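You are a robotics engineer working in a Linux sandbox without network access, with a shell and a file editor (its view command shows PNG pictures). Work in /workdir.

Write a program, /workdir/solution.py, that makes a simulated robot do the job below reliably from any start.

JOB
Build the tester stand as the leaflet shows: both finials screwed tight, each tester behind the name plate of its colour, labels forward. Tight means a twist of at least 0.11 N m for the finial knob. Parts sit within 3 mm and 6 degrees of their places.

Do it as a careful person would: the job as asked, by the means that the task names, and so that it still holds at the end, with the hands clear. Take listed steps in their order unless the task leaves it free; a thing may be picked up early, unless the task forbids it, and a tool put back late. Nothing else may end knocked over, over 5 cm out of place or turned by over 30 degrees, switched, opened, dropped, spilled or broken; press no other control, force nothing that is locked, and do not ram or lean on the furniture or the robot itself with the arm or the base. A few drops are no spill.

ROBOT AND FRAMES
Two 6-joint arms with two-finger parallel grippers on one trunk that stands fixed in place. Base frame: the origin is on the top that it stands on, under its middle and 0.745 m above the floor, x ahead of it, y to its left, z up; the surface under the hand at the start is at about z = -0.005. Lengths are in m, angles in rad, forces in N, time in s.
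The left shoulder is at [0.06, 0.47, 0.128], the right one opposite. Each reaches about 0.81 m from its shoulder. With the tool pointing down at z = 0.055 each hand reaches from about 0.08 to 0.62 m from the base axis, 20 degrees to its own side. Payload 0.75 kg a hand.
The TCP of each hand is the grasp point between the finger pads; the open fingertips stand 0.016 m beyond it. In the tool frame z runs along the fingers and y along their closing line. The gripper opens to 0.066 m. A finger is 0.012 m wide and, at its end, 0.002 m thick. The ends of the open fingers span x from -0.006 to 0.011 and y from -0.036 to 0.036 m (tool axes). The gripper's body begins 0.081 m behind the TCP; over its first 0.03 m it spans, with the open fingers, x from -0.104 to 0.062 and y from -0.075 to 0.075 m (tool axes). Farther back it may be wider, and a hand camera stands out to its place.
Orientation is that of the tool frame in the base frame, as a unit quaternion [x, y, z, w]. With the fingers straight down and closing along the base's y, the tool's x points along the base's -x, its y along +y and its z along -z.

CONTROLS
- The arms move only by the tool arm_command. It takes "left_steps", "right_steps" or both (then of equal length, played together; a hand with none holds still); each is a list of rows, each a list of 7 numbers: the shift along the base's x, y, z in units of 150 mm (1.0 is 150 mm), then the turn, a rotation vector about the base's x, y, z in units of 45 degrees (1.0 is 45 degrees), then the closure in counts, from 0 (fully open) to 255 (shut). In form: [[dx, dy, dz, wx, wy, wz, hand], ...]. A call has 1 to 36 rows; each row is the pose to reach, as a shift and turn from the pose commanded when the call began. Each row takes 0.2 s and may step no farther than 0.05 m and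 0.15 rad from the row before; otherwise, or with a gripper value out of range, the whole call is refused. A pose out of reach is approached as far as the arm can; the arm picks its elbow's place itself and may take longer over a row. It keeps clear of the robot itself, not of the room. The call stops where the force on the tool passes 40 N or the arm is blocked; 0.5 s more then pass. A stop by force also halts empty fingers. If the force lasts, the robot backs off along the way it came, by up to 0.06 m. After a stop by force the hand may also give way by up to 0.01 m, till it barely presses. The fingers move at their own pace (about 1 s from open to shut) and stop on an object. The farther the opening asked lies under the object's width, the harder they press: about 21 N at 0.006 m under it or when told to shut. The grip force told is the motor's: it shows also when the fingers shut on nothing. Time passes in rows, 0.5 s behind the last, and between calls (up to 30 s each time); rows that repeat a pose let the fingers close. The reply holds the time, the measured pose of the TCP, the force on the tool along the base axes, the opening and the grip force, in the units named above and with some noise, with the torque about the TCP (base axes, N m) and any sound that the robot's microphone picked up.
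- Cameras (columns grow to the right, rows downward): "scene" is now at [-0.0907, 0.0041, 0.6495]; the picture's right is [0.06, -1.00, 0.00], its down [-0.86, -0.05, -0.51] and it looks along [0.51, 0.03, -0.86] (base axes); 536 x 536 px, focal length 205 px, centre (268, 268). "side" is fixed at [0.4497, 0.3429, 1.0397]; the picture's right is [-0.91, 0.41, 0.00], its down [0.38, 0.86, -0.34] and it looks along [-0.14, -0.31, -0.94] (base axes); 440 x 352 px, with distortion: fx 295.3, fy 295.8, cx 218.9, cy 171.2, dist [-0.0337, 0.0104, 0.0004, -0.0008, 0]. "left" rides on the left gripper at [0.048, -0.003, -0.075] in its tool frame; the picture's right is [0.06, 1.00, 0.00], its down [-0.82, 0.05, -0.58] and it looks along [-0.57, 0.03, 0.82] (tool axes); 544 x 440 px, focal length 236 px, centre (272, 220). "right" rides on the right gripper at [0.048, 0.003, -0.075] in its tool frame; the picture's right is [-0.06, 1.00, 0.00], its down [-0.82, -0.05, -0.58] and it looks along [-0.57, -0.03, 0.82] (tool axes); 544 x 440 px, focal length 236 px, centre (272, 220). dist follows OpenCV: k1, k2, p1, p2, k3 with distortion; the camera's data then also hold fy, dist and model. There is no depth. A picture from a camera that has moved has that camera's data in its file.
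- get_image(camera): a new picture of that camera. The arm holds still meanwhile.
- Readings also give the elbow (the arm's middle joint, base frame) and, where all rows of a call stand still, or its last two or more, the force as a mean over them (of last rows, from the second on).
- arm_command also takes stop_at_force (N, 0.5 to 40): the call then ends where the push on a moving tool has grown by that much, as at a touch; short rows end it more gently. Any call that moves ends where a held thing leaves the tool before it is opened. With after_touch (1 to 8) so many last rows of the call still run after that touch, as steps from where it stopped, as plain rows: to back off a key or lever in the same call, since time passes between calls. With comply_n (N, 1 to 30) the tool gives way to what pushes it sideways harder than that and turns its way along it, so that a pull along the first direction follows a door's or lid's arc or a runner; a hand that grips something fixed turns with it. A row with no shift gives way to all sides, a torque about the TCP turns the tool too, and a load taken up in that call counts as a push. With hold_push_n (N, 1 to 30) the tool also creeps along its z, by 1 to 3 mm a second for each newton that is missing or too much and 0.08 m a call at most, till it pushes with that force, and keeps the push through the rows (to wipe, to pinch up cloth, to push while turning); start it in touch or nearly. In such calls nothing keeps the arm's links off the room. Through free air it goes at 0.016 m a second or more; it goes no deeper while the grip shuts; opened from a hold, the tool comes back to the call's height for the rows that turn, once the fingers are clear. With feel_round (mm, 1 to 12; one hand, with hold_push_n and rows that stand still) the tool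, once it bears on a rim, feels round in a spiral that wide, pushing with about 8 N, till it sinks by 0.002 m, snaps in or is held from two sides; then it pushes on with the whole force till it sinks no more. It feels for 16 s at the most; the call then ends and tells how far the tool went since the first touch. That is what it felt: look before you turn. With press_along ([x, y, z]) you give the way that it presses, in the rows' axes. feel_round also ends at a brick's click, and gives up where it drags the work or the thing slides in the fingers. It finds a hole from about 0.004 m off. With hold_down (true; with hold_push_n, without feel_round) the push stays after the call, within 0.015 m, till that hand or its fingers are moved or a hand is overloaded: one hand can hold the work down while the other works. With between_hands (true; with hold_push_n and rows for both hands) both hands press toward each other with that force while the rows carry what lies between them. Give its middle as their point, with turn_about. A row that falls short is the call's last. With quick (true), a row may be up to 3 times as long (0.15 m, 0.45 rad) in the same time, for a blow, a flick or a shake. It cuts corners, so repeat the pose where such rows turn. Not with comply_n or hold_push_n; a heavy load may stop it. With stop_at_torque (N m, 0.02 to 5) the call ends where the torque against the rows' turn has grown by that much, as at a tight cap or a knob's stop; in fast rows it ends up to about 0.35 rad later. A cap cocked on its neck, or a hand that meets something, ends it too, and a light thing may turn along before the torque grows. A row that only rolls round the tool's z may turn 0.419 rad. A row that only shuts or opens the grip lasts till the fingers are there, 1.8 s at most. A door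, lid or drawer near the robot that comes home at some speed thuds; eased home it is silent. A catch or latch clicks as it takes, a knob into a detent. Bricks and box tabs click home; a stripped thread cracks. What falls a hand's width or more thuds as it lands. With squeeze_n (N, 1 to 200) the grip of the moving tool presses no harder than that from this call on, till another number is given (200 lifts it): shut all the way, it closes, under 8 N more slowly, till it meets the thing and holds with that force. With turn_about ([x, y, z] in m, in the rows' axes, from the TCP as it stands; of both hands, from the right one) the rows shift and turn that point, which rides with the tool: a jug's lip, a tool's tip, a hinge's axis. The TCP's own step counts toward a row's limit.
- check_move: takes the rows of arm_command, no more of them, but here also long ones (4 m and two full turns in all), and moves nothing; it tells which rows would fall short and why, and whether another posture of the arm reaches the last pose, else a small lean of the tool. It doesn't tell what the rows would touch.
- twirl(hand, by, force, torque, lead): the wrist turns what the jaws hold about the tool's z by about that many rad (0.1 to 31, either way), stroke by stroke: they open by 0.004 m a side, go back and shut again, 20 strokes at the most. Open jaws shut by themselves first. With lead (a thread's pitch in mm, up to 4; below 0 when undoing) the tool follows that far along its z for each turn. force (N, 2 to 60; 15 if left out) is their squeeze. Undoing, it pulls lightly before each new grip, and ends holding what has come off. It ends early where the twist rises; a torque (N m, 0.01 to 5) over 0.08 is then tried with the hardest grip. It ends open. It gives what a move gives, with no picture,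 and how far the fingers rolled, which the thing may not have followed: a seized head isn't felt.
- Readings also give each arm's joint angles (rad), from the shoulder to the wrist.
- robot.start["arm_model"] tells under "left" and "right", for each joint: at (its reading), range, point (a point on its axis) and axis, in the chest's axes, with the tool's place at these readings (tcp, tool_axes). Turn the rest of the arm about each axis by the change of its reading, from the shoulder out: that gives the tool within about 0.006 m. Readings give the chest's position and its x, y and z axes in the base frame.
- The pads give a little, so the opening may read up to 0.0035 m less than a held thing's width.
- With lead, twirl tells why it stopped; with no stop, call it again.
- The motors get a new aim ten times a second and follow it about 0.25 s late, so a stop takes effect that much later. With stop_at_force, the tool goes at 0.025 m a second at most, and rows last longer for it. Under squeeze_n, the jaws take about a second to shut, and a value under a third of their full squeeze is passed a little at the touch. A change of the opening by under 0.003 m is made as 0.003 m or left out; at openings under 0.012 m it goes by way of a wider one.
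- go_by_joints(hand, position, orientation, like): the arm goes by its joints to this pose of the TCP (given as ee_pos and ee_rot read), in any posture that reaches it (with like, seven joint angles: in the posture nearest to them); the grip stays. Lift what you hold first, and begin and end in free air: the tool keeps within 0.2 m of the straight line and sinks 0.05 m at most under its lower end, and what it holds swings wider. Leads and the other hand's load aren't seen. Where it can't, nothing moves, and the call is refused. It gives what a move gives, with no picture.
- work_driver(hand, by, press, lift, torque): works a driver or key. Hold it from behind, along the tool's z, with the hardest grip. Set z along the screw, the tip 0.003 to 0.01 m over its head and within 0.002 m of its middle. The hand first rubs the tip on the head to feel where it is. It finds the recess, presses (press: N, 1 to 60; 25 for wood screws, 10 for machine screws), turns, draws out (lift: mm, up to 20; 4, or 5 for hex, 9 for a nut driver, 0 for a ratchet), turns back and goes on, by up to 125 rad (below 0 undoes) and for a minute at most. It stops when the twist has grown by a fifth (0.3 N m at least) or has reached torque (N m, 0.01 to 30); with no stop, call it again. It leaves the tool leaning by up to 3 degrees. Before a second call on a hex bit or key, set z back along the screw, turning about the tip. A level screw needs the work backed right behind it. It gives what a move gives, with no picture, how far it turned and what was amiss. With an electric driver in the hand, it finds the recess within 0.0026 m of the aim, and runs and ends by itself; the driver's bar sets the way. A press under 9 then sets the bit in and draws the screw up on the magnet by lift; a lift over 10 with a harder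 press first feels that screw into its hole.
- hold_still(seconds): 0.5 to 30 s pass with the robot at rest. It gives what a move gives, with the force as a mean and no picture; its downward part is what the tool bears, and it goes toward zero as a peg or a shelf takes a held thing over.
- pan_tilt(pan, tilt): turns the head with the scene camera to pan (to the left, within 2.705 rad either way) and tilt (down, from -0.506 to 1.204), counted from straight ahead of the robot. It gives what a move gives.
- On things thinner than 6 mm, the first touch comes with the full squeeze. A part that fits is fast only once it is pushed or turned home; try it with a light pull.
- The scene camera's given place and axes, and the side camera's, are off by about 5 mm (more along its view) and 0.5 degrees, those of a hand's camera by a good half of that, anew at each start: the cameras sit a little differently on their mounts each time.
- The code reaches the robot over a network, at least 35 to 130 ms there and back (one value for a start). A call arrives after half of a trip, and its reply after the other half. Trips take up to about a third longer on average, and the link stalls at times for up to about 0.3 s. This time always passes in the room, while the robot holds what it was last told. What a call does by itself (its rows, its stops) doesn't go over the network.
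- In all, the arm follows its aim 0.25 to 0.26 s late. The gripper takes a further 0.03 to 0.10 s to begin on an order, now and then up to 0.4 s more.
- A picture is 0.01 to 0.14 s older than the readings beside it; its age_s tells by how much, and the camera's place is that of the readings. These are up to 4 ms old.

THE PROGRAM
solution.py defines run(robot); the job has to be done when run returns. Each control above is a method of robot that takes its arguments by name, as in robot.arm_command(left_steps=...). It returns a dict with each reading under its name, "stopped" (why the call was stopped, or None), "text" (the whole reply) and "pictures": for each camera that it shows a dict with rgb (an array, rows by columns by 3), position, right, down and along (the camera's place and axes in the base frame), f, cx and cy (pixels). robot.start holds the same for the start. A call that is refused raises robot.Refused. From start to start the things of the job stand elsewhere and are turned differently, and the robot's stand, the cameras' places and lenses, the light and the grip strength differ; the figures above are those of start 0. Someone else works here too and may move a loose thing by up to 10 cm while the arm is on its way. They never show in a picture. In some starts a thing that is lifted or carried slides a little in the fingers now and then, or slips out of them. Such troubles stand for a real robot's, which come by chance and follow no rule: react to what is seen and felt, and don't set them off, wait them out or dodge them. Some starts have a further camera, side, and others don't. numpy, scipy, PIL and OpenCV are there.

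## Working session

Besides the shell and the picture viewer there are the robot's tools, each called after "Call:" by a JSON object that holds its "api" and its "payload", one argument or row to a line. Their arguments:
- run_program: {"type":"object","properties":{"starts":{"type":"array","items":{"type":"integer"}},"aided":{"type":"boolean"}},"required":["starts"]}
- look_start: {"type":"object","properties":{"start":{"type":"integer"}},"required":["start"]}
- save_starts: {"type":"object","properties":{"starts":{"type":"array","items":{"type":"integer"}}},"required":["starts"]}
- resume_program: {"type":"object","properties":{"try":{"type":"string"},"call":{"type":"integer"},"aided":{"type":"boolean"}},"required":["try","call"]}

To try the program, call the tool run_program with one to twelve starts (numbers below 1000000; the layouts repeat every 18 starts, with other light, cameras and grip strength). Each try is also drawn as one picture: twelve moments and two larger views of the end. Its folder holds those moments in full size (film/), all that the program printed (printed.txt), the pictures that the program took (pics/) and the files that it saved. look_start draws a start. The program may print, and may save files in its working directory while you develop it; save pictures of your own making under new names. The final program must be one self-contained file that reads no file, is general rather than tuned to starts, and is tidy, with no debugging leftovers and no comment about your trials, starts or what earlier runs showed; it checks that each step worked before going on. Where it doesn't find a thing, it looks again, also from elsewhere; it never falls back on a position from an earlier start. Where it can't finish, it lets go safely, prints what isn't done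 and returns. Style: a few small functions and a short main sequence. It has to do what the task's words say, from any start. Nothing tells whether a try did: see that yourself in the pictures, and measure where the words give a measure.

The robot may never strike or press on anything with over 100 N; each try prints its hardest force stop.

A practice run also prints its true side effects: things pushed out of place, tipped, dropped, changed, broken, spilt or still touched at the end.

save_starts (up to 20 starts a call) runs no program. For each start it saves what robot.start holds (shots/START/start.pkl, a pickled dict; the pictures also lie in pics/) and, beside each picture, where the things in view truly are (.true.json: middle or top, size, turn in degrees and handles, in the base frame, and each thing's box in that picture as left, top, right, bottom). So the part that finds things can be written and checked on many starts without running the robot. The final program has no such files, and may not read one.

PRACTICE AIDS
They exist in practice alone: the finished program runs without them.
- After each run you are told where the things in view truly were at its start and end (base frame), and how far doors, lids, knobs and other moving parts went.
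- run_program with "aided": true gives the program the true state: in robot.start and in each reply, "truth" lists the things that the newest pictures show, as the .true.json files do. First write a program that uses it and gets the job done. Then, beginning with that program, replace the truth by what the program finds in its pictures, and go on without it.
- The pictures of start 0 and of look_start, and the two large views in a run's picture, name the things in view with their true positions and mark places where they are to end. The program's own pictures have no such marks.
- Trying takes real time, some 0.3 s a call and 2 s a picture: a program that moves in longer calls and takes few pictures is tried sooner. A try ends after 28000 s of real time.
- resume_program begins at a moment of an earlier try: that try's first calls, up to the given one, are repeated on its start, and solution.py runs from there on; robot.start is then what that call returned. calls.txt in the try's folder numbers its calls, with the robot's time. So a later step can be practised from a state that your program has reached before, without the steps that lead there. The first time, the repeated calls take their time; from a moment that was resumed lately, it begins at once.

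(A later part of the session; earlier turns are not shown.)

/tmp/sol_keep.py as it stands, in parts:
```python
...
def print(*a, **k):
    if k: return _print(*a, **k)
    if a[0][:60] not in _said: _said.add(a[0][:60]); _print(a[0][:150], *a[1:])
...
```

```bash
cd /workdir && cat src/f_cell.py src/h_survey.py src/i_planning.py
```

```text
# ---------------------------------------------------------------- the workplace

# A pose for a thing, so deep in its holder.
Spot = namedtuple("Spot", "pose depth holder")


class Thing:
    """A part: where it is, and its seat, which lies `depth` deep under a point of its base."""

    def __init__(self, name, shape, hue=None, base=None, at=(0, 0, 0), depth=0):
        self.name, self.shape, self.hue = name, shape, hue
        self.base, self.at, self.depth = base, at, depth
        self.pose, self.sunk, self.holder, self.is_tight = None, 0, None, False
        self.last_pose, self.failed_grips = None, []

    @property
    def spot(self):
        return Spot(self.pose, self.sunk, self.holder)

    @property
    def seat(self):
        return Spot(self.base.pose @ shift(*self.at) @ shift(z=-self.depth), self.depth, self.base)

    @property
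    def is_done(self):
        if self.holder is not self.base or not self.sunk:
            return False
        off = inv(self.seat.pose) @ self.pose
        return norm(off[:2, 3]) < 8 and {TESTER: abs(heading(off)) < 3.5, FINIAL: self.is_tight}.get(self.shape, True)


class Cell:
    """The robot and what it knows of the things before it."""

    def __init__(self, robot):
        self.robot, self.readings = robot, robot.start
        self.arms = [Arm(self, "left", 1), Arm(self, "right", -1)]
        plinth = self.plinth = Thing("plinth", PLINTH)
        riser = self.riser = Thing("riser", RISER, WALNUT, plinth, (0, 25, 32), POCKET_DEPTH)
        self.posts = [Thing(f"{side} post", POST, BRASS, plinth, (x, 70, 32), SOCKET_DEPTH)
                      for side, x in (("left", -112), ("right", 112))]
        self.header = Thing("header card", HEADER, BLACK, plinth, (0, 70, 221 - SOCKET_DEPTH), GROOVE_DEPTH)
        self.finials = [Thing(f"finial of the {post.name}", FINIAL, GOLD, post, (0, 0, 197), STUD_LENGTH)
                        for post in self.posts]
        back, front = {"blue": -64, "purple": 64}, {"amber": -75, "pink": 0, "green": 75}
        self.plates = [Thing(f"{colour} plate", PLATE, HUES[colour], base, (x, y, z), SLOT_DEPTH)
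                       for row, base, y, z in ((back, riser, -19.5, 36), (front, plinth, -72, 32))
                       for colour, x in reversed(row.items())]
        self.testers = [Thing(f"{colour} tester", TESTER, HUES[colour], base, (x, y, z), WELL_DEPTH)
                        for row, base, y, z in ((back, riser, 8, 36), (front, plinth, -37, 32))
                        for colour, x in row.items()]
        self.cup = Thing("blotter cup", CUP, BLACK, riser, (0, 8, 36), WELL_DEPTH)
        self.things = [plinth, riser, *self.posts, self.header, *self.finials, *self.plates,
                       self.testers[0], self.cup, *self.testers[1:]]
        self.parts = self.things[1:]
        self.body = [(POLE, shift())] + [(ARM_BASE, shift(*arm.links.shoulder[:2])) for arm in self.arms]
        self.scenery, self.table, self.slides_made = list(self.body), 0., 0

    def call(self, control, **arguments):
        try:
            self.readings = getattr(self.robot, control)(**arguments)
        except self.robot.Refused as refusal:
            raise Trouble(f"the robot refused a move ({refusal})")
        return self.readings

    def solids(self, *but):
        held = [arm.load for arm in self.arms]
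        return self.scenery + [(t.shape, t.pose) for t in self.things if t.pose is not None and t not in (*but, *held)]

    def loads(self):
        return [(arm.load.shape, arm.pose @ arm.grip) for arm in self.arms if arm.load not in (None, self.plinth)]

    def lost(self):
        return [(t.shape, t.last_pose) for t in self.parts if t.pose is None and t.last_pose is not None]

    def obstacles(self, arm):
        """What an arm has to avoid; a lost thing may well be near where it was."""
        return self.solids() + self.lost() + arm.other.solids(arm.other.q)

    def gap(self, solids, others, enough):
        lowest = min((shape.points @ pose[2, :3]).min() + pose[2, 3] for shape, pose in solids)
        return clearance(solids, others, min(enough, lowest - self.table))

    def move(self, thing, pose):
        """Notes a thing's new pose; what it holds goes with it."""
        for other in self.things:
            if other.holder is thing:
                self.move(other, pose @ inv(thing.pose) @ other.pose)
        thing.pose = pose

    def lose(self, thing, pose):
        """Notes that a thing, last known at this pose, has to be looked for."""
        for other in self.things:
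            if other.holder is thing:
                self.lose(other, other.pose)
        thing.pose, thing.sunk, thing.holder, thing.last_pose = None, 0, None, pose

    def overview(self, pan=0.):
        self.call("pan_tilt", pan=pan, tilt=1.0)
        picture = self.robot.get_image(camera="scene")["pictures"]["scene"]
        return View(picture, camera_pose(picture), [solid for arm in self.arms for solid in arm.solids(arm.q)])


# ---------------------------------------------------------------- the first look round

# Camera stands: distance, swing, tilt and roll, after the point looked at where there is one.
CALIBRATION_STANDS = [(340, 0, 10, 0), (340, 50, 15, 0), (350, -50, 20, 30), (360, 0, 25, -80),
                      (330, 0, 10, 110), (380, 20, 35, 10)]
SURVEY_STANDS = {
    "left": [((300, 260, 0), 350, 30, 0), ((300, 260, 0), 350, -30, 0), ((450, 200, 0), 370, 20, 10),
             ((300, 360, 0), 300, 25, 15)],
    "right": [((200, -230, 0), 350, 20, -20), ((420, -230, 0), 360, -20, 0), ((480, -380, 0), 370, 0, 5),
              ((330, -330, 0), 350, 60, -5), ((300, -450, 0), 370, -80, 10), ((330, -300, 0), 400, -70, 22)]}
FACING_ROBOT = range(-120, -59, 2)


def find_plinth(cell):
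    """Finds the plinth roughly in the head's picture, which it returns."""
    for pan in (0., 0.3, -0.3):
        view = cell.overview(pan)
        fit = find_large(PLINTH, view, (300, 0, -5), (170, 200), range(0, 360, 5), height_slack=6)
        if fit.quality > 0.5:
            cell.move(cell.plinth, fit.pose)
            return view
    raise Trouble("the plinth is not to be seen")


def sight_plinth(cell, view, slack):
    fit = Fit(PLINTH, cell.plinth.pose, [view], slack, frame=view.pose)
    if fit.quality < 0.55 or fit.count < 120:
        return []
    doubt = inv(fit.information + 1e-6 * np.eye(6)) + np.diag(spread(0.3, 0.06) ** 2)
    return [(view, inv(fit.pose) @ view.pose, np.linalg.cholesky(inv(doubt)).T)]


def calibrate(cell, sightings):
    """Solves for the arms' errors and the plinth's pose from (view, camera on plinth, weights)."""
    start = cell.plinth.pose

    def misfit(unknown):
        for arm, share in zip(cell.arms, unknown[4:].reshape(2, -1)):
            arm.links.errors = share * ERROR_SIZES
        cell.plinth.pose = start @ shift(*unknown[:3] * 30) @ turn(z=unknown[3] * 3)
        return np.concatenate([unknown] + [weights @ untwist(inv(view.arm.camera(view.q)) @ cell.plinth.pose @ seen)
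                                           for view, seen, weights in sightings])

    known = np.concatenate([np.zeros(4)] + [arm.links.errors / ERROR_SIZES for arm in cell.arms])
    return misfit(least_squares(misfit, known, method="lm", max_nfev=200).x)[len(known):].reshape(-1, 6)


def look_round(cell):
    """Calibrates both arms on the plinth and returns their views of the whole table."""
    sightings, views = [], []
    for arm in cell.arms:
        for stand in CALIBRATION_STANDS * 2:
            if sum(view.arm is arm for view, *_ in sightings) < len(CALIBRATION_STANDS):
                views.append(arm.look_at(apply(cell.plinth.pose, PLINTH.middle * 2), *stand))
                sightings += sight_plinth(cell, views[-1], spread(8, 3.5))
                calibrate(cell, sightings)
        for target, *stand in SURVEY_STANDS[arm.side]:
            views.append(arm.look_at(target, *stand))
            sightings += sight_plinth(cell, views[-1], spread(3, 0.7))
        arm.park()
        tops = [sample(view.rgb, view.project(apply(view.pose @ inv(seen), [grid((120, 80), 10) + [0, 0, 32]])))[0]
                for view, seen, _ in sightings if view.arm is arm]
        if len(tops) < 5:
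            raise Trouble(f"the {arm.side} camera does not make out the plinth")
        arm.white = np.percentile(np.vstack(tops[:5]), 60, axis=0).astype(np.float32)
    log("calibration", calibrate(cell, sightings).std(1).round(1))  # LOG
    calibrate(cell, sightings)
    for view in views:
        view.correct(view.arm.camera(view.q))
    return views


def survey(cell):
    """Finds the furniture and the parts; a part that is not found keeps no pose."""
    cell.scenery = cell.body + [(UNEXPLORED, shift())]
    for arm in cell.arms:
        arm.follow([arm.q + [0, -0.2, 0.15, 0, -0.05, 0]], step=20)
    for arm in cell.arms:
        arm.park()
    overview = find_plinth(cell)
    first_guess = cell.plinth.pose
    table = find_large(TABLE, overview, (310, 0, first_guess[2, 3]), (120, 160), range(-105, -74)).pose
    cell.scenery.append((WALLS, table))
    views = look_round(cell)
    correction = cell.plinth.pose @ inv(first_guess)
    overview.correct(correction @ overview.pose)
    cell.scenery, cell.table = cell.body + [(WALLS, correction @ table)], cell.plinth.pose[2, 3]
    for shape, x, y in ((LEAFLET, 530, 0), (MATS["left"], 330, 270), (MATS["right"], 330, -290)):
        rough = find_large(shape, overview, (x, y, cell.table), 150, FACING_ROBOT)
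        cell.scenery.append((shape, Fit(shape, rough.pose, views, spread([5, 5, 0], [0, 0, 1]), cell.solids()).pose))
    find_missing(cell, views)
    log('SURVEY', cell)  # LOG
    if any(part.pose is None for part in cell.parts):
        take_stock(cell)


def inspect(cell, thing, views):
    """Adds two close views of the place where a thing is thought to be; unless they show it, it is lost."""
    core, close = apply(thing.pose, thing.shape.core), []
    arm = min(cell.arms, key=lambda arm: abs(norm(core[0] - arm.links.shoulder) - 330))
    with suppress(Trouble):
        for swing in (-35, 35):
            close.append(arm.look_at(core, 200 + thing.shape.radius, swing, 15))
    arm.park()
    views += close
    if not recognise(cell, thing, close, margin=0):
        cell.lose(thing, thing.pose)
    log("INSPECTED", thing.name, thing.pose is not None)  # LOG


def find_missing(cell, views):
    """Looks for the parts that have no pose, the large ones first, and inspects the doubtful finds."""
    for _ in range(3):
        missing = sorted((part for part in cell.parts if part.pose is None), key=lambda part: -part.shape.radius)
        scores = [find(cell, part, views) for part in missing]
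        doubtful = [part for part, score in zip(missing, scores)
                    if score and (score < SURE_SCORE or not is_upright(part.pose) or part.last_pose is not None)]
        if not doubtful:
            return
        for part in doubtful:
            if part.pose is not None:
                inspect(cell, part, views)


def take_stock(cell):
    """Looks at the whole table afresh, and finds what is lost or no longer where it was."""
    views = []
    for arm in cell.arms:
        arm.other.park()
        stands = [(apply(cell.plinth.pose, (0, 0, 60)), 340, swing, 20) for swing in (-45, 0, 45)] + SURVEY_STANDS[arm.side]
        stands += [((*pose[:2, 3], 20), 290, swing, 10) for (_, pose), swing in product(cell.lost(), (-50, 50))
                   if pose[1, 3] * arm.sign > -80][:4]
        for target, *stand in stands:
            with suppress(Trouble):
                views.append(arm.look_at(target + RNG.normal(size=3) * 15, *stand))
        arm.park()
    if not track(cell, cell.plinth, views, spread([3, 3, 1.5], [0, 0, 1])):
        find_plinth(cell)
        if not track(cell, cell.plinth, views, spread(8, [0, 0, 2])):
            raise Trouble("the plinth is not to be seen")
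    track_trays(cell, views)
    for part in cell.parts:
        if part.pose is not None:
            gave_trouble = part.failed_grips and not part.is_done
            if gave_trouble or showing(cell, part, part.pose, views) and not recognise(cell, part, views):
                inspect(cell, part, views)
    log("STOCK lost", [t.name for t in cell.things if t.pose is None])  # LOG
    find_missing(cell, views)
    log("STOCK missing", [t.name for t in cell.things if t.pose is None])  # LOG


# ---------------------------------------------------------------- choosing a grip

SYMMETRY = {FINIAL: 1, CUP: 1, POST: 180}  # degrees
Move = namedtuple("Move", "risk arm grip spot")


class Grip:
    """The tool's pose on a part. Grips of one kind are the same but for the part's symmetry."""

    def __init__(self, shape, point, azimuth, tilt, width, cost, beyond=0):
        self.pose = shift(*point) @ pointing(azimuth, tilt) @ shift(z=-beyond)
        self.tilt, self.width, self.cost = tilt, width, cost
        self.kind = (point, tilt, width, azimuth % SYMMETRY.get(shape, 360))


def grips(shape, points, azimuths, tilts, width, cost=0., beyond=0):
    """Grips at the given points; the first point and the first tilt are the best."""
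    found = [Grip(shape, point, azimuth, tilt, width, cost + 2 * points.index(point) + abs(tilt - tilts[0]) / 8, beyond)
             for point, azimuth, tilt in product(points, azimuths, tilts)]
    return [grip for grip in found if PALM.distance(apply(inv(grip.pose), shape.points)).min() > 8]


ACROSS, ALONG, ALL_ROUND = (0, 180), (90, 270), range(0, 360, 15)
SLANTS = [55, 65, -55, -65]  # tilts at which a thing can be taken lying and set down standing
LEANING = (0, 20, -20, 180, 160, 200)  # for a bottle that lies close beside something
FACING_LABEL_EDGE = [90 + side * angle for side in (1, -1) for angle in (30, 45, 60, 75, 90)]
GRIPS = {
    PLINTH: grips(PLINTH, [(0, -12.5, 28)], ACROSS, [-10], 18, beyond=14),
    RISER: grips(RISER, [(0, 0, 27), (0, 0, 37)], ACROSS, [0, 20, -20, 35], 56)
    + grips(RISER, [(0, -17.8, 40)], ACROSS, [0, 15, -20], 20.4, cost=8),
    POST: grips(POST, [(0, 0, 150), (0, 0, 172)], ACROSS, [15, 0, 30, 40, 50, 65, -20, -35, -50], 22)
    + grips(POST, [(0, 0, 150), (0, 0, 172)], ALONG, [15, 0, 30, 50, 65, -30], 18, cost=2)
    + grips(POST, [(0, 0, 115)], ACROSS, SLANTS, 22, cost=10, beyond=12)
    + grips(POST, [(0, 0, 115)], ALONG, SLANTS, 18, cost=10, beyond=12),
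    HEADER: grips(HEADER, [(0, 0, 62), (-35, 0, 62), (-70, 0, 62), (35, 0, 62)], ACROSS, [0, 15, 30, -15, -30], 3),
    PLATE: grips(PLATE, [(0, 0, 22)], ALONG, [15, 7, 0, 30, -7, -15, -30], 40, beyond=8)
    + grips(PLATE, [(0, 0, 22)], ACROSS, [0, 20, 35, -20], 3, cost=8, beyond=8)
    + grips(PLATE, [(0, 0, 22)], ALONG, [60, 70, 50], 40, cost=10, beyond=14.5),
    FINIAL: grips(FINIAL, [(0, 0, 10), (0, 0, 13)], ALL_ROUND[::2], [0, 25, -25, 50, -40], 24, beyond=9)
    + grips(FINIAL, [(0, 0, 8)], ALL_ROUND[::2], [180, 140, 230, 160, 205], 24, beyond=9)
    + grips(FINIAL, [(0, 0, 8)], ACROSS, [90], 24, beyond=9),
    TESTER: grips(TESTER, [(0, 0, 46)], FACING_LABEL_EDGE, [25, 10, 40, 0, 55, 70], 30, beyond=5)
    + grips(TESTER, [(0, 0, 73)], FACING_LABEL_EDGE, [15, 5, 30], 18, cost=3, beyond=11),
    CUP: grips(CUP, [(0, 0, 42)], ALL_ROUND, [25, 10, 40, 55, 70, -5, -20, -35, -50], 30, beyond=5)
    + grips(CUP, [(0, 0, 32)], ACROSS, [90, 80, 100, 115, 135], 30, beyond=5)
    + grips(CUP, [(0, 0, 32)], ACROSS, [-90, -80, -65, -100, -115], 30, beyond=5)
    + grips(CUP, [(0, 0, 45), (0, 0, 15)], LEANING, [90, 115, 65, 135], 30, cost=4, beyond=9)
    + grips(CUP, [(0, 0, 45), (0, 0, 15)], LEANING, [-90, -115, -65, -135], 30, cost=4, beyond=9)}
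LIFT, RELAY_RISK = 28, 0.15


def way_out(tool):
    return unit(UP - tool[:3, 2])


def backed_off(tool, by=55):
    return shift(*by * way_out(tool)) @ tool


def risk(cell, arm, thing, grip, spot):
    """How cramped it is for the arm to take the thing from a spot or leave it there; infinite if it can't."""
    tool = spot.pose @ grip.pose
    if tool[2, 2] > -0.3 or abs(tool[2, 1]) > 0.37:
        return np.inf
    stands = [arm.links.joints_for(at, 0) for at in (shift(z=8) @ tool, backed_off(tool), shift(z=spot.depth + LIFT) @ tool)]
    if not all(arm.links.allows(q, margin) for q, margin in zip(stands, (0.1, 0.05, 0.05))):
        return np.inf
    others, width, room = cell.solids(thing), min(grip.width + 14, OPEN), 16
    if cell.gap(hand_solids(tool, width), others, 1) < 1:
        return np.inf
    for q, opening in zip(stands, (width, OPEN, grip.width)):
        room = cell.gap(arm.solids(q, opening), others, room)
    at_ease = sum(arm.links.allows(q, margin) for q in stands for margin in (0.13, 0.2))
    crowded = 20 - clearance(hand_solids(tool, width), cell.body, 20)
    failures = sum(side is arm and norm(difference(tool, failed)[3:]) < 0.4 for side, failed in thing.failed_grips)
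    cost = grip.cost + 25 * abs(tool[2, 1]) + 2 * crowded + 8 * failures
    return np.exp((cost - room - at_ease) / 6) if room > 4 else np.inf


def ways(cell, thing, spot, wanted=None):
    """The best move at a spot for each (arm, kind of grip), or for those wanted."""
    best, screwing = {}, spot.holder in cell.posts
    taken_as = CUP if thing.shape is TESTER and not is_upright(thing.pose) else thing.shape
    points = apply(spot.pose, thing.shape.points)
    seen_too_low = surface_height(cell, points.mean(0)[None], thing)[0] - points[:, 2].min()
    judged = spot if spot.depth else spot._replace(pose=shift(z=np.clip(seen_too_low, 0, 8)) @ spot.pose)
    for arm, grip in product(cell.arms, GRIPS[taken_as]):
        if (wanted is None or (arm, grip.kind) in wanted) and not (screwing and grip.tilt):
            value = risk(cell, arm, thing, grip, judged)
            if value < best.get((arm, grip.kind), [np.inf])[0]:
                best[arm, grip.kind] = Move(value, arm, grip, spot)
    return best


def free_places(cell, thing, rounds):
    """The roomiest places on the table that suit the right hand, both hands, and the left hand."""
    places = grid((220, 440), 10) + (260, 0, cell.table)
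    room = np.min([shape.distance(apply(inv(pose), places + 8 * UP)) for shape, pose in cell.solids(thing)], axis=0)
    left, right = (abs(norm((places - arm.links.shoulder)[:, :2], axis=1) - 310) for arm in cell.arms)
    for strain in ([right] * 3 + [np.maximum(left, right)] * 2 + [left]) * rounds:
        best = places[np.argmax(np.minimum(room, 70) + 3 * np.minimum(room, 30) - strain / 4)]
        room[norm(places - best, axis=1) < 60] = -99
        yield best


def resting_spots(cell, thing, rounds=1):
    """Free spots at which a thing can be put down, to be taken anew or by the other hand."""
    on_table = [(place, None) for place in free_places(cell, thing, rounds)]
    on_plinth = [(apply(cell.plinth.pose, (x, -30, 32)), cell.plinth) for x in (-110, -37.5, 37.5, 110)]
    upright = [turn(z=angle) for angle in range(0, SYMMETRY.get(thing.shape, 360), 60)]
    choices = list(product(on_table + on_plinth * (thing.shape in (*ROUND, POST)), upright))
    if not is_upright(thing.pose):
        choices += product(on_table, attitudes(thing.shape, 45)[1])
    spots = [Spot(shift(*at) @ resting(thing.shape, pose), 0, holder) for (at, holder), pose in choices]
    if thing.shape is TESTER and is_upright(thing.pose):
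        spots += [Spot(thing.pose @ pose, thing.sunk, thing.holder) for pose in upright[1:]]
    if thing.shape in (PLATE, HEADER):
        spots = slots(cell, thing) + [other.seat for other in cell.plates if other.shape is thing.shape]
        spots += [spot._replace(pose=spot.pose @ turn(z=180)) for spot in spots if not is_upright(thing.pose)]
    for spot in spots:
        floor = apply(spot.pose, thing.shape.points)[:, 2].min() + spot.depth + 3
        higher = [(shape, pose) for shape, pose in cell.solids(thing) if apply(pose, shape.points)[:, 2].max() > floor]
        if clearance([(thing.shape, spot.pose)], higher, 10) >= 10:
            yield spot


def plan(cell, thing, goal, moves_made=0):
    """The next move towards the goal, or None. It leads to a resting spot where the straight one is too cramped,
    which counts for less with each move already made."""
    def best(moves):
        return min([(move.risk + onward[key].risk, i) for i, (key, move) in enumerate(moves.items()) if key in onward],
                   default=(np.inf, 0))

    taking, onward = ways(cell, thing, thing.spot), ways(cell, thing, goal)
    log("plan", thing.name, len(taking), len(onward), round(best(taking)[0], 2))  # LOG
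    for rounds, bearable in ((1, 3 * RELAY_RISK * 2 ** moves_made), (3, 20)):
        if best(taking)[0] > bearable and taking and onward and thing.shape is not PLINTH:
            for moves in [ways(cell, thing, spot) for spot in resting_spots(cell, thing, rounds)] * 2:
                rest = best(moves)[0] + RELAY_RISK
                for key, move in moves.items():
                    if move.risk + rest < onward.get(key, [np.inf])[0]:
                        onward[key] = move._replace(risk=move.risk + rest)
    value, index = best(taking)
    if value == np.inf:
        return None
    key, (_, arm, grip, _) = list(taking.items())[index]
    spot = onward[key].spot
    log("move", arm.side, key[1], round(taking[key].risk, 2), round(value, 2), spot.pose[:3, 3], spot.pose[2, 2].round(1))  # LOG
    return Move(value, arm, grip, spot._replace(pose=spot.pose @ onward[key].grip.pose @ inv(grip.pose)))


def waiting_spot(cell, finial):
    """Where a finial has to stand for a hand to take it once the posts are up; None if it can stay."""
    def later_risk(spot):
        return min([move.risk + screwing[key].risk for key, move in ways(cell, finial, spot, screwing).items()] + [99])

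    risk_now = min([move.risk for move in ways(cell, finial, finial.spot).values()] + [99])
    now = {part: part.pose for part in (cell.riser, *cell.posts, cell.header)}
    for part in now:
        part.pose = part.seat.pose
    screwing = ways(cell, finial, finial.seat)
    best = min((spot for spot in resting_spots(cell, finial) if is_upright(spot.pose)), key=later_risk)
    gain = later_risk(finial.spot) - later_risk(best)
    for part in now:
        part.pose = now[part]
    return best if gain > risk_now + 3 * RELAY_RISK else None


def plinth_slide(cell):
    """The free slide and turn of the plinth that best brings its posts within reach; None if none is worth it."""
    def strain(by):
        tops = apply(moved(start, by), [post.at for post in cell.posts])[:, :2]
        reach = cdist(tops, [arm.links.shoulder[:2] for arm in cell.arms])
        too_near = max(0, 165 - cdist(tops, [(-40, 0)]).min(), 170 - start[0, 3] - by[0])
        off_middle = abs(start[:2, 3] + by[:2] - (225, 0)).sum()
        too_far = max(425, *reach.min(1), reach[:, 0].min()) - 425
        return too_far * (1 + too_far / 30) + 4 * too_near + 0.5 * off_middle + 0.3 * abs(by[5]) / DEG

    def room(by):
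        plinth = [(PLINTH, moved(start, by))]
        return min(clearance(plinth, others, 8), clearance(plinth, [solid for solid in others if solid[0] in ROUND], 24) / 3)

    start, others, stay = cell.plinth.pose, cell.solids(cell.plinth), np.zeros(6)
    slides = [np.r_[by, 0, 0, angle * DEG] for by, angle in product(grid((96, 80), 4) * [2, 1, 1], range(-90, 91, 6))]
    least, worth = min(room(stay) - 1, 7), 0.8 * strain(stay) - 12 - 8 * cell.slides_made
    for value, by in sorted(zip(map(strain, slides), slides), key=lambda entry: entry[0]):
        if value < worth and room(by) >= 8 and all(room(by * share) >= least for share in np.linspace(0.9, 0.1, 9)):
            log("plinth slide", by / spread(1, 1), round(value), round(worth))  # LOG
            return by
    return None
```

```bash
cd /workdir && cat runs/036_start96/printed.txt | uniq -c | head -40; tail -n 42 runs/036_start96/calls.txt | cut -c1-140; cat dev.py | head -80
```

```text
      1 Trouble: the plinth is not where it was.
      2 Trouble: the right arm did not get there (stopped in row 8 (right hand): the held thing left the tool; the commanded pose is now the measured one).
      1 Trouble: the right arm did not get there (stopped in row 6 (right hand): the held thing left the tool; the commanded pose is now the measured one).
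      1 Trouble: the blotter cup is not where it should be.
      1 Trouble: no free way for the right arm.
      2 Trouble: the blotter cup is not where it should be.
     12 Trouble: no free way for the right arm.
      1 Giving up. Not done: blotter cup, purple tester, amber tester, pink tester, green tester
1217 2809.3 s arm_command
1218 2809.3 s get_image
1219 2813.0 s arm_command
1220 2813.1 s get_image
1221 2818.7 s arm_command
1222 2818.8 s get_image
1223 2821.4 s arm_command
1224 2821.5 s get_image
1225 2824.8 s arm_command
1226 2824.8 s get_image
1227 2832.6 s arm_command
1228 2832.7 s get_image
1229 2838.0 s arm_command
1230 2871.8 s arm_command
1231 2871.8 s get_image
1232 2875.7 s arm_command
1233 2875.8 s get_image
1234 2881.7 s arm_command
1235 2917.0 s arm_command
1236 2917.1 s get_image
1237 2919.2 s arm_command
1238 2920.8 s arm_command
1239 2922.1 s arm_command
1240 2923.3 s arm_command
1241 2924.4 s arm_command
1242 2925.6 s arm_command
1243 2927.8 s arm_command
1244 2930.0 s arm_command
1245 2941.9 s arm_command
1246 2947.9 s arm_command
1247 2947.9 s get_image
1248 2949.4 s arm_command
1249 2950.8 s arm_command
1250 2952.0 s arm_command
1251 2953.3 s arm_command
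1252 2954.7 s arm_command
1253 2955.9 s arm_command
1254 2955.9 s get_image
1255 2958.2 s arm_command
1256 2960.0 s arm_command
1257 2961.9 s arm_command
1258 2962.0 s get_image


# ================= practice-only logging
import pickle as _pk, time as _tm, traceback as _tb, sys as _sys
np.set_printoptions(precision=2, suppress=True, linewidth=170)
_L = dict(calls=[], views=[], fits=[], notes=[]); _T0 = _tm.process_time(); _W0 = _tm.time()
_logf = open('log.txt', 'w')
def _tp(t): return shift(*np.array(t['centre']) * 1000) @ turn(z=t['yaw'])
def log(*a):
    if a[0] == 'SURVEY':
        c = a[1]; _L['survey'] = ([(t.name, _name(t.shape), t.pose, t.sunk) for t in c.things], _sol(c.scenery), len(_L['calls']))
        a = ('SURVEY missing', [t.name for t in c.things if t.pose is None], 'finials', [(t.pose[:3, 3].round(), t.pose[2, 2].round()) for t in c.finials if t.pose is not None])
    if a[0] == 'STATE':
        c = a[1]; _L.setdefault('states', []).append((len(_L['calls']), a[2].name, [(t.pose, t.sunk, c.things.index(t.holder) if t.holder else None, t.is_tight) for t in c.things])); return
    if a[0] in ('SEEN', 'HELD'):
        if a[1].shape in (FINIAL, PLINTH): return
        c = _L['cell']; T = _L['calls'][-1]['r'].get('truth')
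        if not T: return
        _L['tp'] = ([t for t in T if t['name'] == 'display plinth'] + [_L.get('tp') or [t for t in _L['st'] if t['name'] == 'display plinth'][0]])[0]
        mine = inv(c.plinth.pose @ shift(z=16)) @ a[2] @ shift(*a[1].shape.middle)
        t = min(T, key=lambda t: norm((inv(_tp(_L['tp'])) @ _tp(t) - mine)[:3, 3])); true = inv(_tp(_L['tp'])) @ _tp(t)
        a = (a[0], a[1].name, '|', t['name'], true[:3, 3].round(1), 'tilt', t['tilt'], 'err', (mine - true)[:3, 3].round(1), 'yaw err %.1f' % heading(inv(true) @ mine))
    print(f"[{len(_L['calls'])}]", *a, file=_logf, flush=True)
def _name(sh):
    for k, v in globals().items():
        if v is sh: return k
    for k, v in MATS.items():
        if v is sh: return f"MATS['{k}']"
def _sol(l): return [(_name(s), p) for s, p in l if _name(s)]
class _Robot:
    def __init__(s, r): s._r = r; s.start = r.start; s.Refused = r.Refused
    def __getattr__(s, n):
        def f(**k):
            r = getattr(s._r, n)(**k)
            who = [fr.name for fr in _tb.extract_stack()[:-1] if fr.name not in ('call', 'run', '<module>', 'f', 'g')][-5:]
            _L['calls'].append(dict(name=n, args=k, who=who, r={a: b for a, b in r.items() if a != 'pictures'},
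                aims=[(a.aim, a.lead) for a in _L['cell'].arms] if 'cell' in _L else None))
            extra = [l for l in r['text'].split('\n') if l and not l.startswith(('time', 'left_', 'right_', 'chest', 'head', 'stops so far', 'stopped')) and 'joints allow' not in l]
            if n != 'get_image' and (extra or r.get('stopped')): log('REPLY', n, r.get('stopped'), extra)
            return r
        return f
_vi = View.__init__
def _v(s, picture, pose, screens=()):
    _vi(s, picture, pose, screens); s.n = len(_L['calls'])
    _L['views'].append(dict(n=s.n, pic={k: v for k, v in picture.items() if k != 'rgb'}, pose=pose, screens=_sol(screens)))
View.__init__ = _v
_fi = Fit.__init__
def _f(s, shape, guess, views, slack, screens=(), frame=None):
    _fi(s, shape, guess, views, slack, screens, frame)
    who = _sys._getframe(1).f_code.co_name
    _L['fits'].append(dict(n=len(_L['calls']), who=who, shape=_name(shape), guess=guess, views=[(v.n, v.pose) for v in views], slack=slack, screens=_sol(screens), frame=frame, pose=s.pose, quality=s.quality, count=s.count))
    if not who.startswith('<'): log('fit', len(_L['fits']) - 1, who, _name(shape), 'q %.2f n %d' % (s.quality, s.count), 'moved', difference(s.pose, guess) / spread(1, 1))
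Fit.__init__ = _f
_ci = Cell.__init__
def _c(s, robot): _ci(s, robot); _L['cell'] = s
Cell.__init__ = _c
_ti = Trouble.__init__
def _t(s, *a): _ti(s, *a); log('TROUBLE', *a, [fr.name for fr in _tb.extract_stack()[:-1]][-5:])
Trouble.__init__ = _t
_ts = take_stock
class _Enough(Exception): pass
def take_stock(cell):
    todo = [p for p in cell.parts if not p.is_done][:1]; _L.setdefault('progress', []).append([p.name for p in todo])
    if todo and _L['progress'][-4:] == [[todo[0].name]] * 4:
        print('DEV SKIPS ' + todo[0].name); log('TROUBLE skip', todo[0].name)
        if len(cell.parts) < 12 or todo[0] is cell.riser: raise _Enough()
        cell.parts = [p for p in cell.parts if todo[0] not in (p, p.base) and not (p is cell.header and todo[0] in cell.posts)]
    _ts(cell)
_print = print; _said = set()
def print(*a, **k):
    if k: return _print(*a, **k)
    if a[0][:60] not in _said: _said.add(a[0][:60]); _print(a[0][:150], *a[1:])
_run = run
def run(robot):
    _L['st'] = robot.start.get('truth')
    try: _run(_Robot(robot))
    except Exception as e: log(_tb.format_exc()); print('CRASH', repr(e))
    finally:
        c = _L.pop('cell'); _L['errors'] = [a.links.errors for a in c.arms]; _L['mounts'] = [a.mount for a in c.arms]; _L['whites'] = [a.white for a in c.arms]
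        _L['things'] = [(t.name, _name(t.shape), t.pose) for t in c.things]; _L['scenery'] = _sol(c.scenery)
```

```bash
cd /workdir && ls runs/036_start96/pics | grep png | tail -n 75 | tr '\n' ' '; ls runs/036_start96 runs/036_start96/film; sed -n 1,80p tools.py
```

```text
605_right.png 621_left.png 623_left.png 625_left.png 627_left.png 629_left.png 631_left.png 633_left.png 637_right.png 639_right.png 641_right.png 643_right.png 645_right.png 647_right.png 649_right.png 651_right.png 653_right.png 655_right.png 657_right.png 661_right.png 663_right.png 666_right.png 678_left.png 679_right.png 680_left.png 692_right.png 694_right.png 792_right.png 793_left.png 797_left.png 810_right.png 811_left.png 812_right.png 822_left.png 823_right.png 827_left.png 828_right.png 832_left.png 844_right.png 845_left.png 846_right.png 857_left.png 858_right.png 860_left.png 861_right.png 873_left.png 874_right.png 878_left.png 879_right.png 883_left.png 896_right.png 897_left.png 898_right.png 909_left.png 910_right.png 912_left.png 913_right.png 925_left.png 926_right.png 931_left.png 932_right.png 936_left.png 947_right.png 948_left.png 949_right.png 962_left.png 963_right.png 967_left.png 968_right.png 972_left.png 985_right.png 986_left.png 987_right.png 997_left.png 998_right.png runs/036_start96:
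calls.txt
film
film.png
pics
printed.txt
solution.py

runs/036_start96/film:
00_0s.png
01_62s.png
02_173s.png
03_273s.png
04_434s.png
05_671s.png
06_1025s.png
07_1265s.png
08_1573s.png
09_1939s.png
10_2665s.png
11_2962s.png
import glob,pickle,sys
exec(''.join(open(f).read() for f in sorted(glob.glob('/workdir/src/[a-y]_*.py'))))
np.set_printoptions(precision=2,suppress=True,linewidth=150)
def draw(view,items,scale=1,crop=None,flip=True):
    im=view.rgb[:,:,::-1].clip(0,255).astype('u1');im=cv2.resize(im,None,fx=scale,fy=scale,interpolation=cv2.INTER_CUBIC);allp=[]
    for k,(sh,po,*scr) in enumerate(items):
        o=Outline(view,sh,po,po,scr[0] if scr else ())
        for u in o.pixels: cv2.circle(im,tuple(np.rint((u+.5)*scale-.5).astype(int).tolist()),1,[(0,0,255),(0,255,0),(255,255,0)][k%3],-1)
        allp.append(view.project(apply(po,sh.middle)))
    if crop:
        c=np.clip(allp[0]*scale,crop/2,np.array(im.shape[1::-1])-crop/2).astype(int);im=im[c[1]-crop//2:c[1]+crop//2,c[0]-crop//2:c[0]+crop//2]
    return np.ascontiguousarray(im[::-1,::-1] if flip else im)
def sheet(ims,cols,out='/workdir/v/a.png'):
    ims=[i for i in ims if i is not None];H=max(i.shape[0] for i in ims);W=max(i.shape[1] for i in ims)
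    ims=[cv2.copyMakeBorder(i,0,H-i.shape[0],0,W-i.shape[1],0) for i in ims]
    while len(ims)%cols: ims.append(ims[0]*0)
    cv2.imwrite(out,np.vstack([np.hstack(ims[i:i+cols]) for i in range(0,len(ims),cols)]))
def campose(c):
    T=np.eye(4);T[:3,:3]=Rotation.from_matrix(np.c_[c['right'],c['down'],c['along']]).as_matrix();T[:3,3]=np.array(c['position'])*1000;return T
def eepose(r,s):
    T=np.eye(4);T[:3,:3]=Rotation.from_quat(r[s+'_ee_rot']).as_matrix();T[:3,3]=np.array(r[s+'_ee_pos'])*1000;return T
def tri(obs):
    A=np.zeros((3,3));b=np.zeros(3)
    for v,uv in obs:
        d=unit(v.pose[:3,:3]@np.r_[(np.array(uv)-v.centre)/v.focal,1]);M=np.eye(3)-np.outer(d,d);A+=M;b+=M@v.pose[:3,3]
    return np.linalg.solve(A,b)
def onplane(v,uv,z):
    d=v.pose[:3,:3]@np.r_[(np.array(uv)-v.centre)/v.focal,1];return v.pose[:3,3]+d*(z-v.pose[2,3])/d[2]

import json,os
class Run:
    def __init__(s,n=None,k='*'):
        s.dir=sorted(glob.glob('/workdir/runs/*'))[-1] if n is None else glob.glob('/workdir/runs/%03d_start%s'%(int(n),k))[0]
        s.__dict__.update(pickle.load(open(s.dir+'/log.pkl','rb')));s.k=int(s.dir.split('start')[1]);s.cache={}
        fs=sorted((int(os.path.basename(f).split('_')[0]),f) for f in glob.glob(s.dir+'/pics/*.png'));ns=[i+1 for i,c in enumerate(s.calls) if c['name']=='get_image']
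        s.files=dict(zip(ns[::-1],[f for _,f in fs][::-1]))
        s.links=[Linkage((60,y,128)) for y in(470,-470)]
        for l,e in zip(s.links,s.errors): l.errors=e
    def view(s,n,cal=False):
        e=[v for v in s.views if v['n']==n][0];f=s.files[n]
        v=View(dict(e['pic'],rgb=cv2.imread(f)[:,:,::-1]),e['pose'],[(eval(a),p) for a,p in e['screens']]);v.n=n;v.side=f.split('_')[-1][:-4]
        if v.side!='scene':
            i=v.side=='right';k=s.links[i];v.q=k.read_joints(campose(e['pic'])@inv(s.mounts[i]));v.tool=k.true_pose(v.q)
            if cal:
                p=v.tool@s.mounts[i]@twist(k.errors[-6:]);v.screens=[(a,p@inv(v.pose)@b) for a,b in v.screens];v.pose=p
        return v
    def truth(s,n=None):
        return s.calls[n-1]['r']['truth'] if n else json.load(open(glob.glob(f'/workdir/shots/{s.k%18}/pics/*scene.true.json')[0]))['things']
    def showfit(s,i,scale=1,crop=None,nv=3):
        f=s.fits[i];out=[]
        for n,p in f['views'][:nv]:
            v=s.view(n);v.screens=[(a,p@inv(v.pose)@b) for a,b in v.screens];v.pose=p
            out.append(label(draw(v,[(eval(f['shape']),f['pose'],[(eval(a),b) for a,b in f['screens']])],scale,crop,v.side!='scene'),f"fit{i} pic{n} q{f['quality']:.2f}"))
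        return out
    def pic(s,n,scale=1):
        f=s.files[n];im=cv2.imread(f)
        if 'scene' not in f and 'side' not in f: im=im[::-1,::-1]
        return label(cv2.resize(im,None,fx=scale,fy=scale,interpolation=cv2.INTER_AREA if scale<1 else cv2.INTER_CUBIC),f.split('/')[-1][:-4])
def label(im,t):
    im=np.ascontiguousarray(im);cv2.putText(im,str(t),(4,14),0,.45,(0,255,255),1);return im
def fake_cell(r):
    p=dict(position=[0,0,0],right=[1,0,0],down=[0,1,0],along=[0,0,1])
    class R: start=dict(r.start,pictures=dict(left=p,right=p))
    c=Cell(R)
    for a,e,m in zip(c.arms,r.errors,r.mounts): a.links.errors=e.copy();a.mount=m
    for a,w in zip(c.arms,getattr(r,'whites',())): a.white=w
    return c
def surveyed(n,k):
    r=Run(n,k);c=fake_cell(r);S=[];V=[]
    for f in r.fits:
        if f['who']=='sight_plinth':
            m,p=f['views'][0];v=r.view(m);v.arm=c.arms[v.side=='right'];V.append(v)
            if f['count']>120 and f['quality']>.45:
                g=Fit(PLINTH,f['pose'],[v],spread(8,3.5),frame=v.pose);c.plinth.pose=shift(*g.pose[:3,3])@turn(z=heading(g.pose))
                S.append((v,inv(g.pose)@v.pose,np.linalg.cholesky(inv(9*inv(g.information)+np.diag(spread(.3,.06)**2))).T))
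    calibrate(c,S)
    for v in V: v.correct(v.arm.camera(v.q))
    o=r.view(r.views[0]['n']);f=Fit(PLINTH,c.plinth.pose,[o],spread(8,.7),frame=o.pose);o.correct(c.plinth.pose@inv(f.pose)@o.pose)
    c.table=c.plinth.pose[2,3]
    return r,c,o,V
```

```bash
cd /workdir && ls runs/036_start96/pics | grep png | sort -n | tail -n 70 | tr '\n' ' '; cat > /tmp/s.py <<'E'
import cv2,glob,os,json,numpy as np
fs=sorted(glob.glob('/workdir/runs/036_start96/pics/*.png'),key=lambda f:int(os.path.basename(f).split('_')[0]))[-9:]
ims=[]
for f in fs:
    im=np.ascontiguousarray(cv2.imread(f)[::-1,::-1]);cv2.putText(im,os.path.basename(f),(4,14),0,.5,(0,255,255),1);ims.append(im)
    j=json.load(open(f[:-4]+'.json'));print(os.path.basename(f),np.round(np.array(j['position'])*1000),np.round(j['along'],2))
cv2.imwrite('/workdir/v/a.png',np.vstack([np.hstack(ims[i:i+3]) for i in (0,3,6)]))
E
python3 /tmp/s.py
```

```text
1133_right.png 1136_right.png 1138_right.png 1142_right.png 1153_right.png 1162_right.png 1168_left.png 1170_left.png 1172_left.png 1174_left.png 1176_left.png 1178_left.png 1180_left.png 1183_right.png 1185_right.png 1187_right.png 1190_right.png 1192_right.png 1194_right.png 1196_right.png 1198_right.png 1200_right.png 1205_right.png 1207_right.png 1210_right.png 1213_left.png 1215_left.png 1217_left.png 1219_left.png 1221_left.png 1223_left.png 1225_left.png 1228_right.png 1230_right.png 1232_right.png 1234_right.png 1236_right.png 1238_right.png 1240_right.png 1242_right.png 1244_right.png 1246_right.png 1249_right.png 1253_right.png 1255_right.png 1258_right.png 1261_left.png 1263_left.png 1265_left.png 1267_left.png 1269_left.png 1271_left.png 1273_left.png 1276_right.png 1278_right.png 1280_right.png 1282_right.png 1285_right.png 1287_right.png 1289_right.png 1291_right.png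 1293_right.png 1295_right.png 1297_right.png 1300_right.png 1302_right.png 1305_right.png 1316_right.png 1324_right.png 1328_right.png 1293_right.png [ 112. -141.  295.] [ 0.65 -0.55 -0.53]
1295_right.png [ -67. -212.  291.] [ 0.72  0.27 -0.64]
1297_right.png [ 208. -238.  301.] [-0.49  0.49 -0.73]
1300_right.png [  98. -239.  252.] [ 0.18  0.51 -0.84]
1302_right.png [ 221. -210.  240.] [-0.61  0.25 -0.76]
1305_right.png [  89. -160.  148.] [ 0.6  -0.05 -0.8 ]
1316_right.png [ 26.  67. 116.] [ 0.47  0.34 -0.81]
1324_right.png [27. 70. 99.] [ 0.45  0.36 -0.82]
1328_right.png [ 27.  70. 150.] [ 0.45  0.35 -0.82]
```

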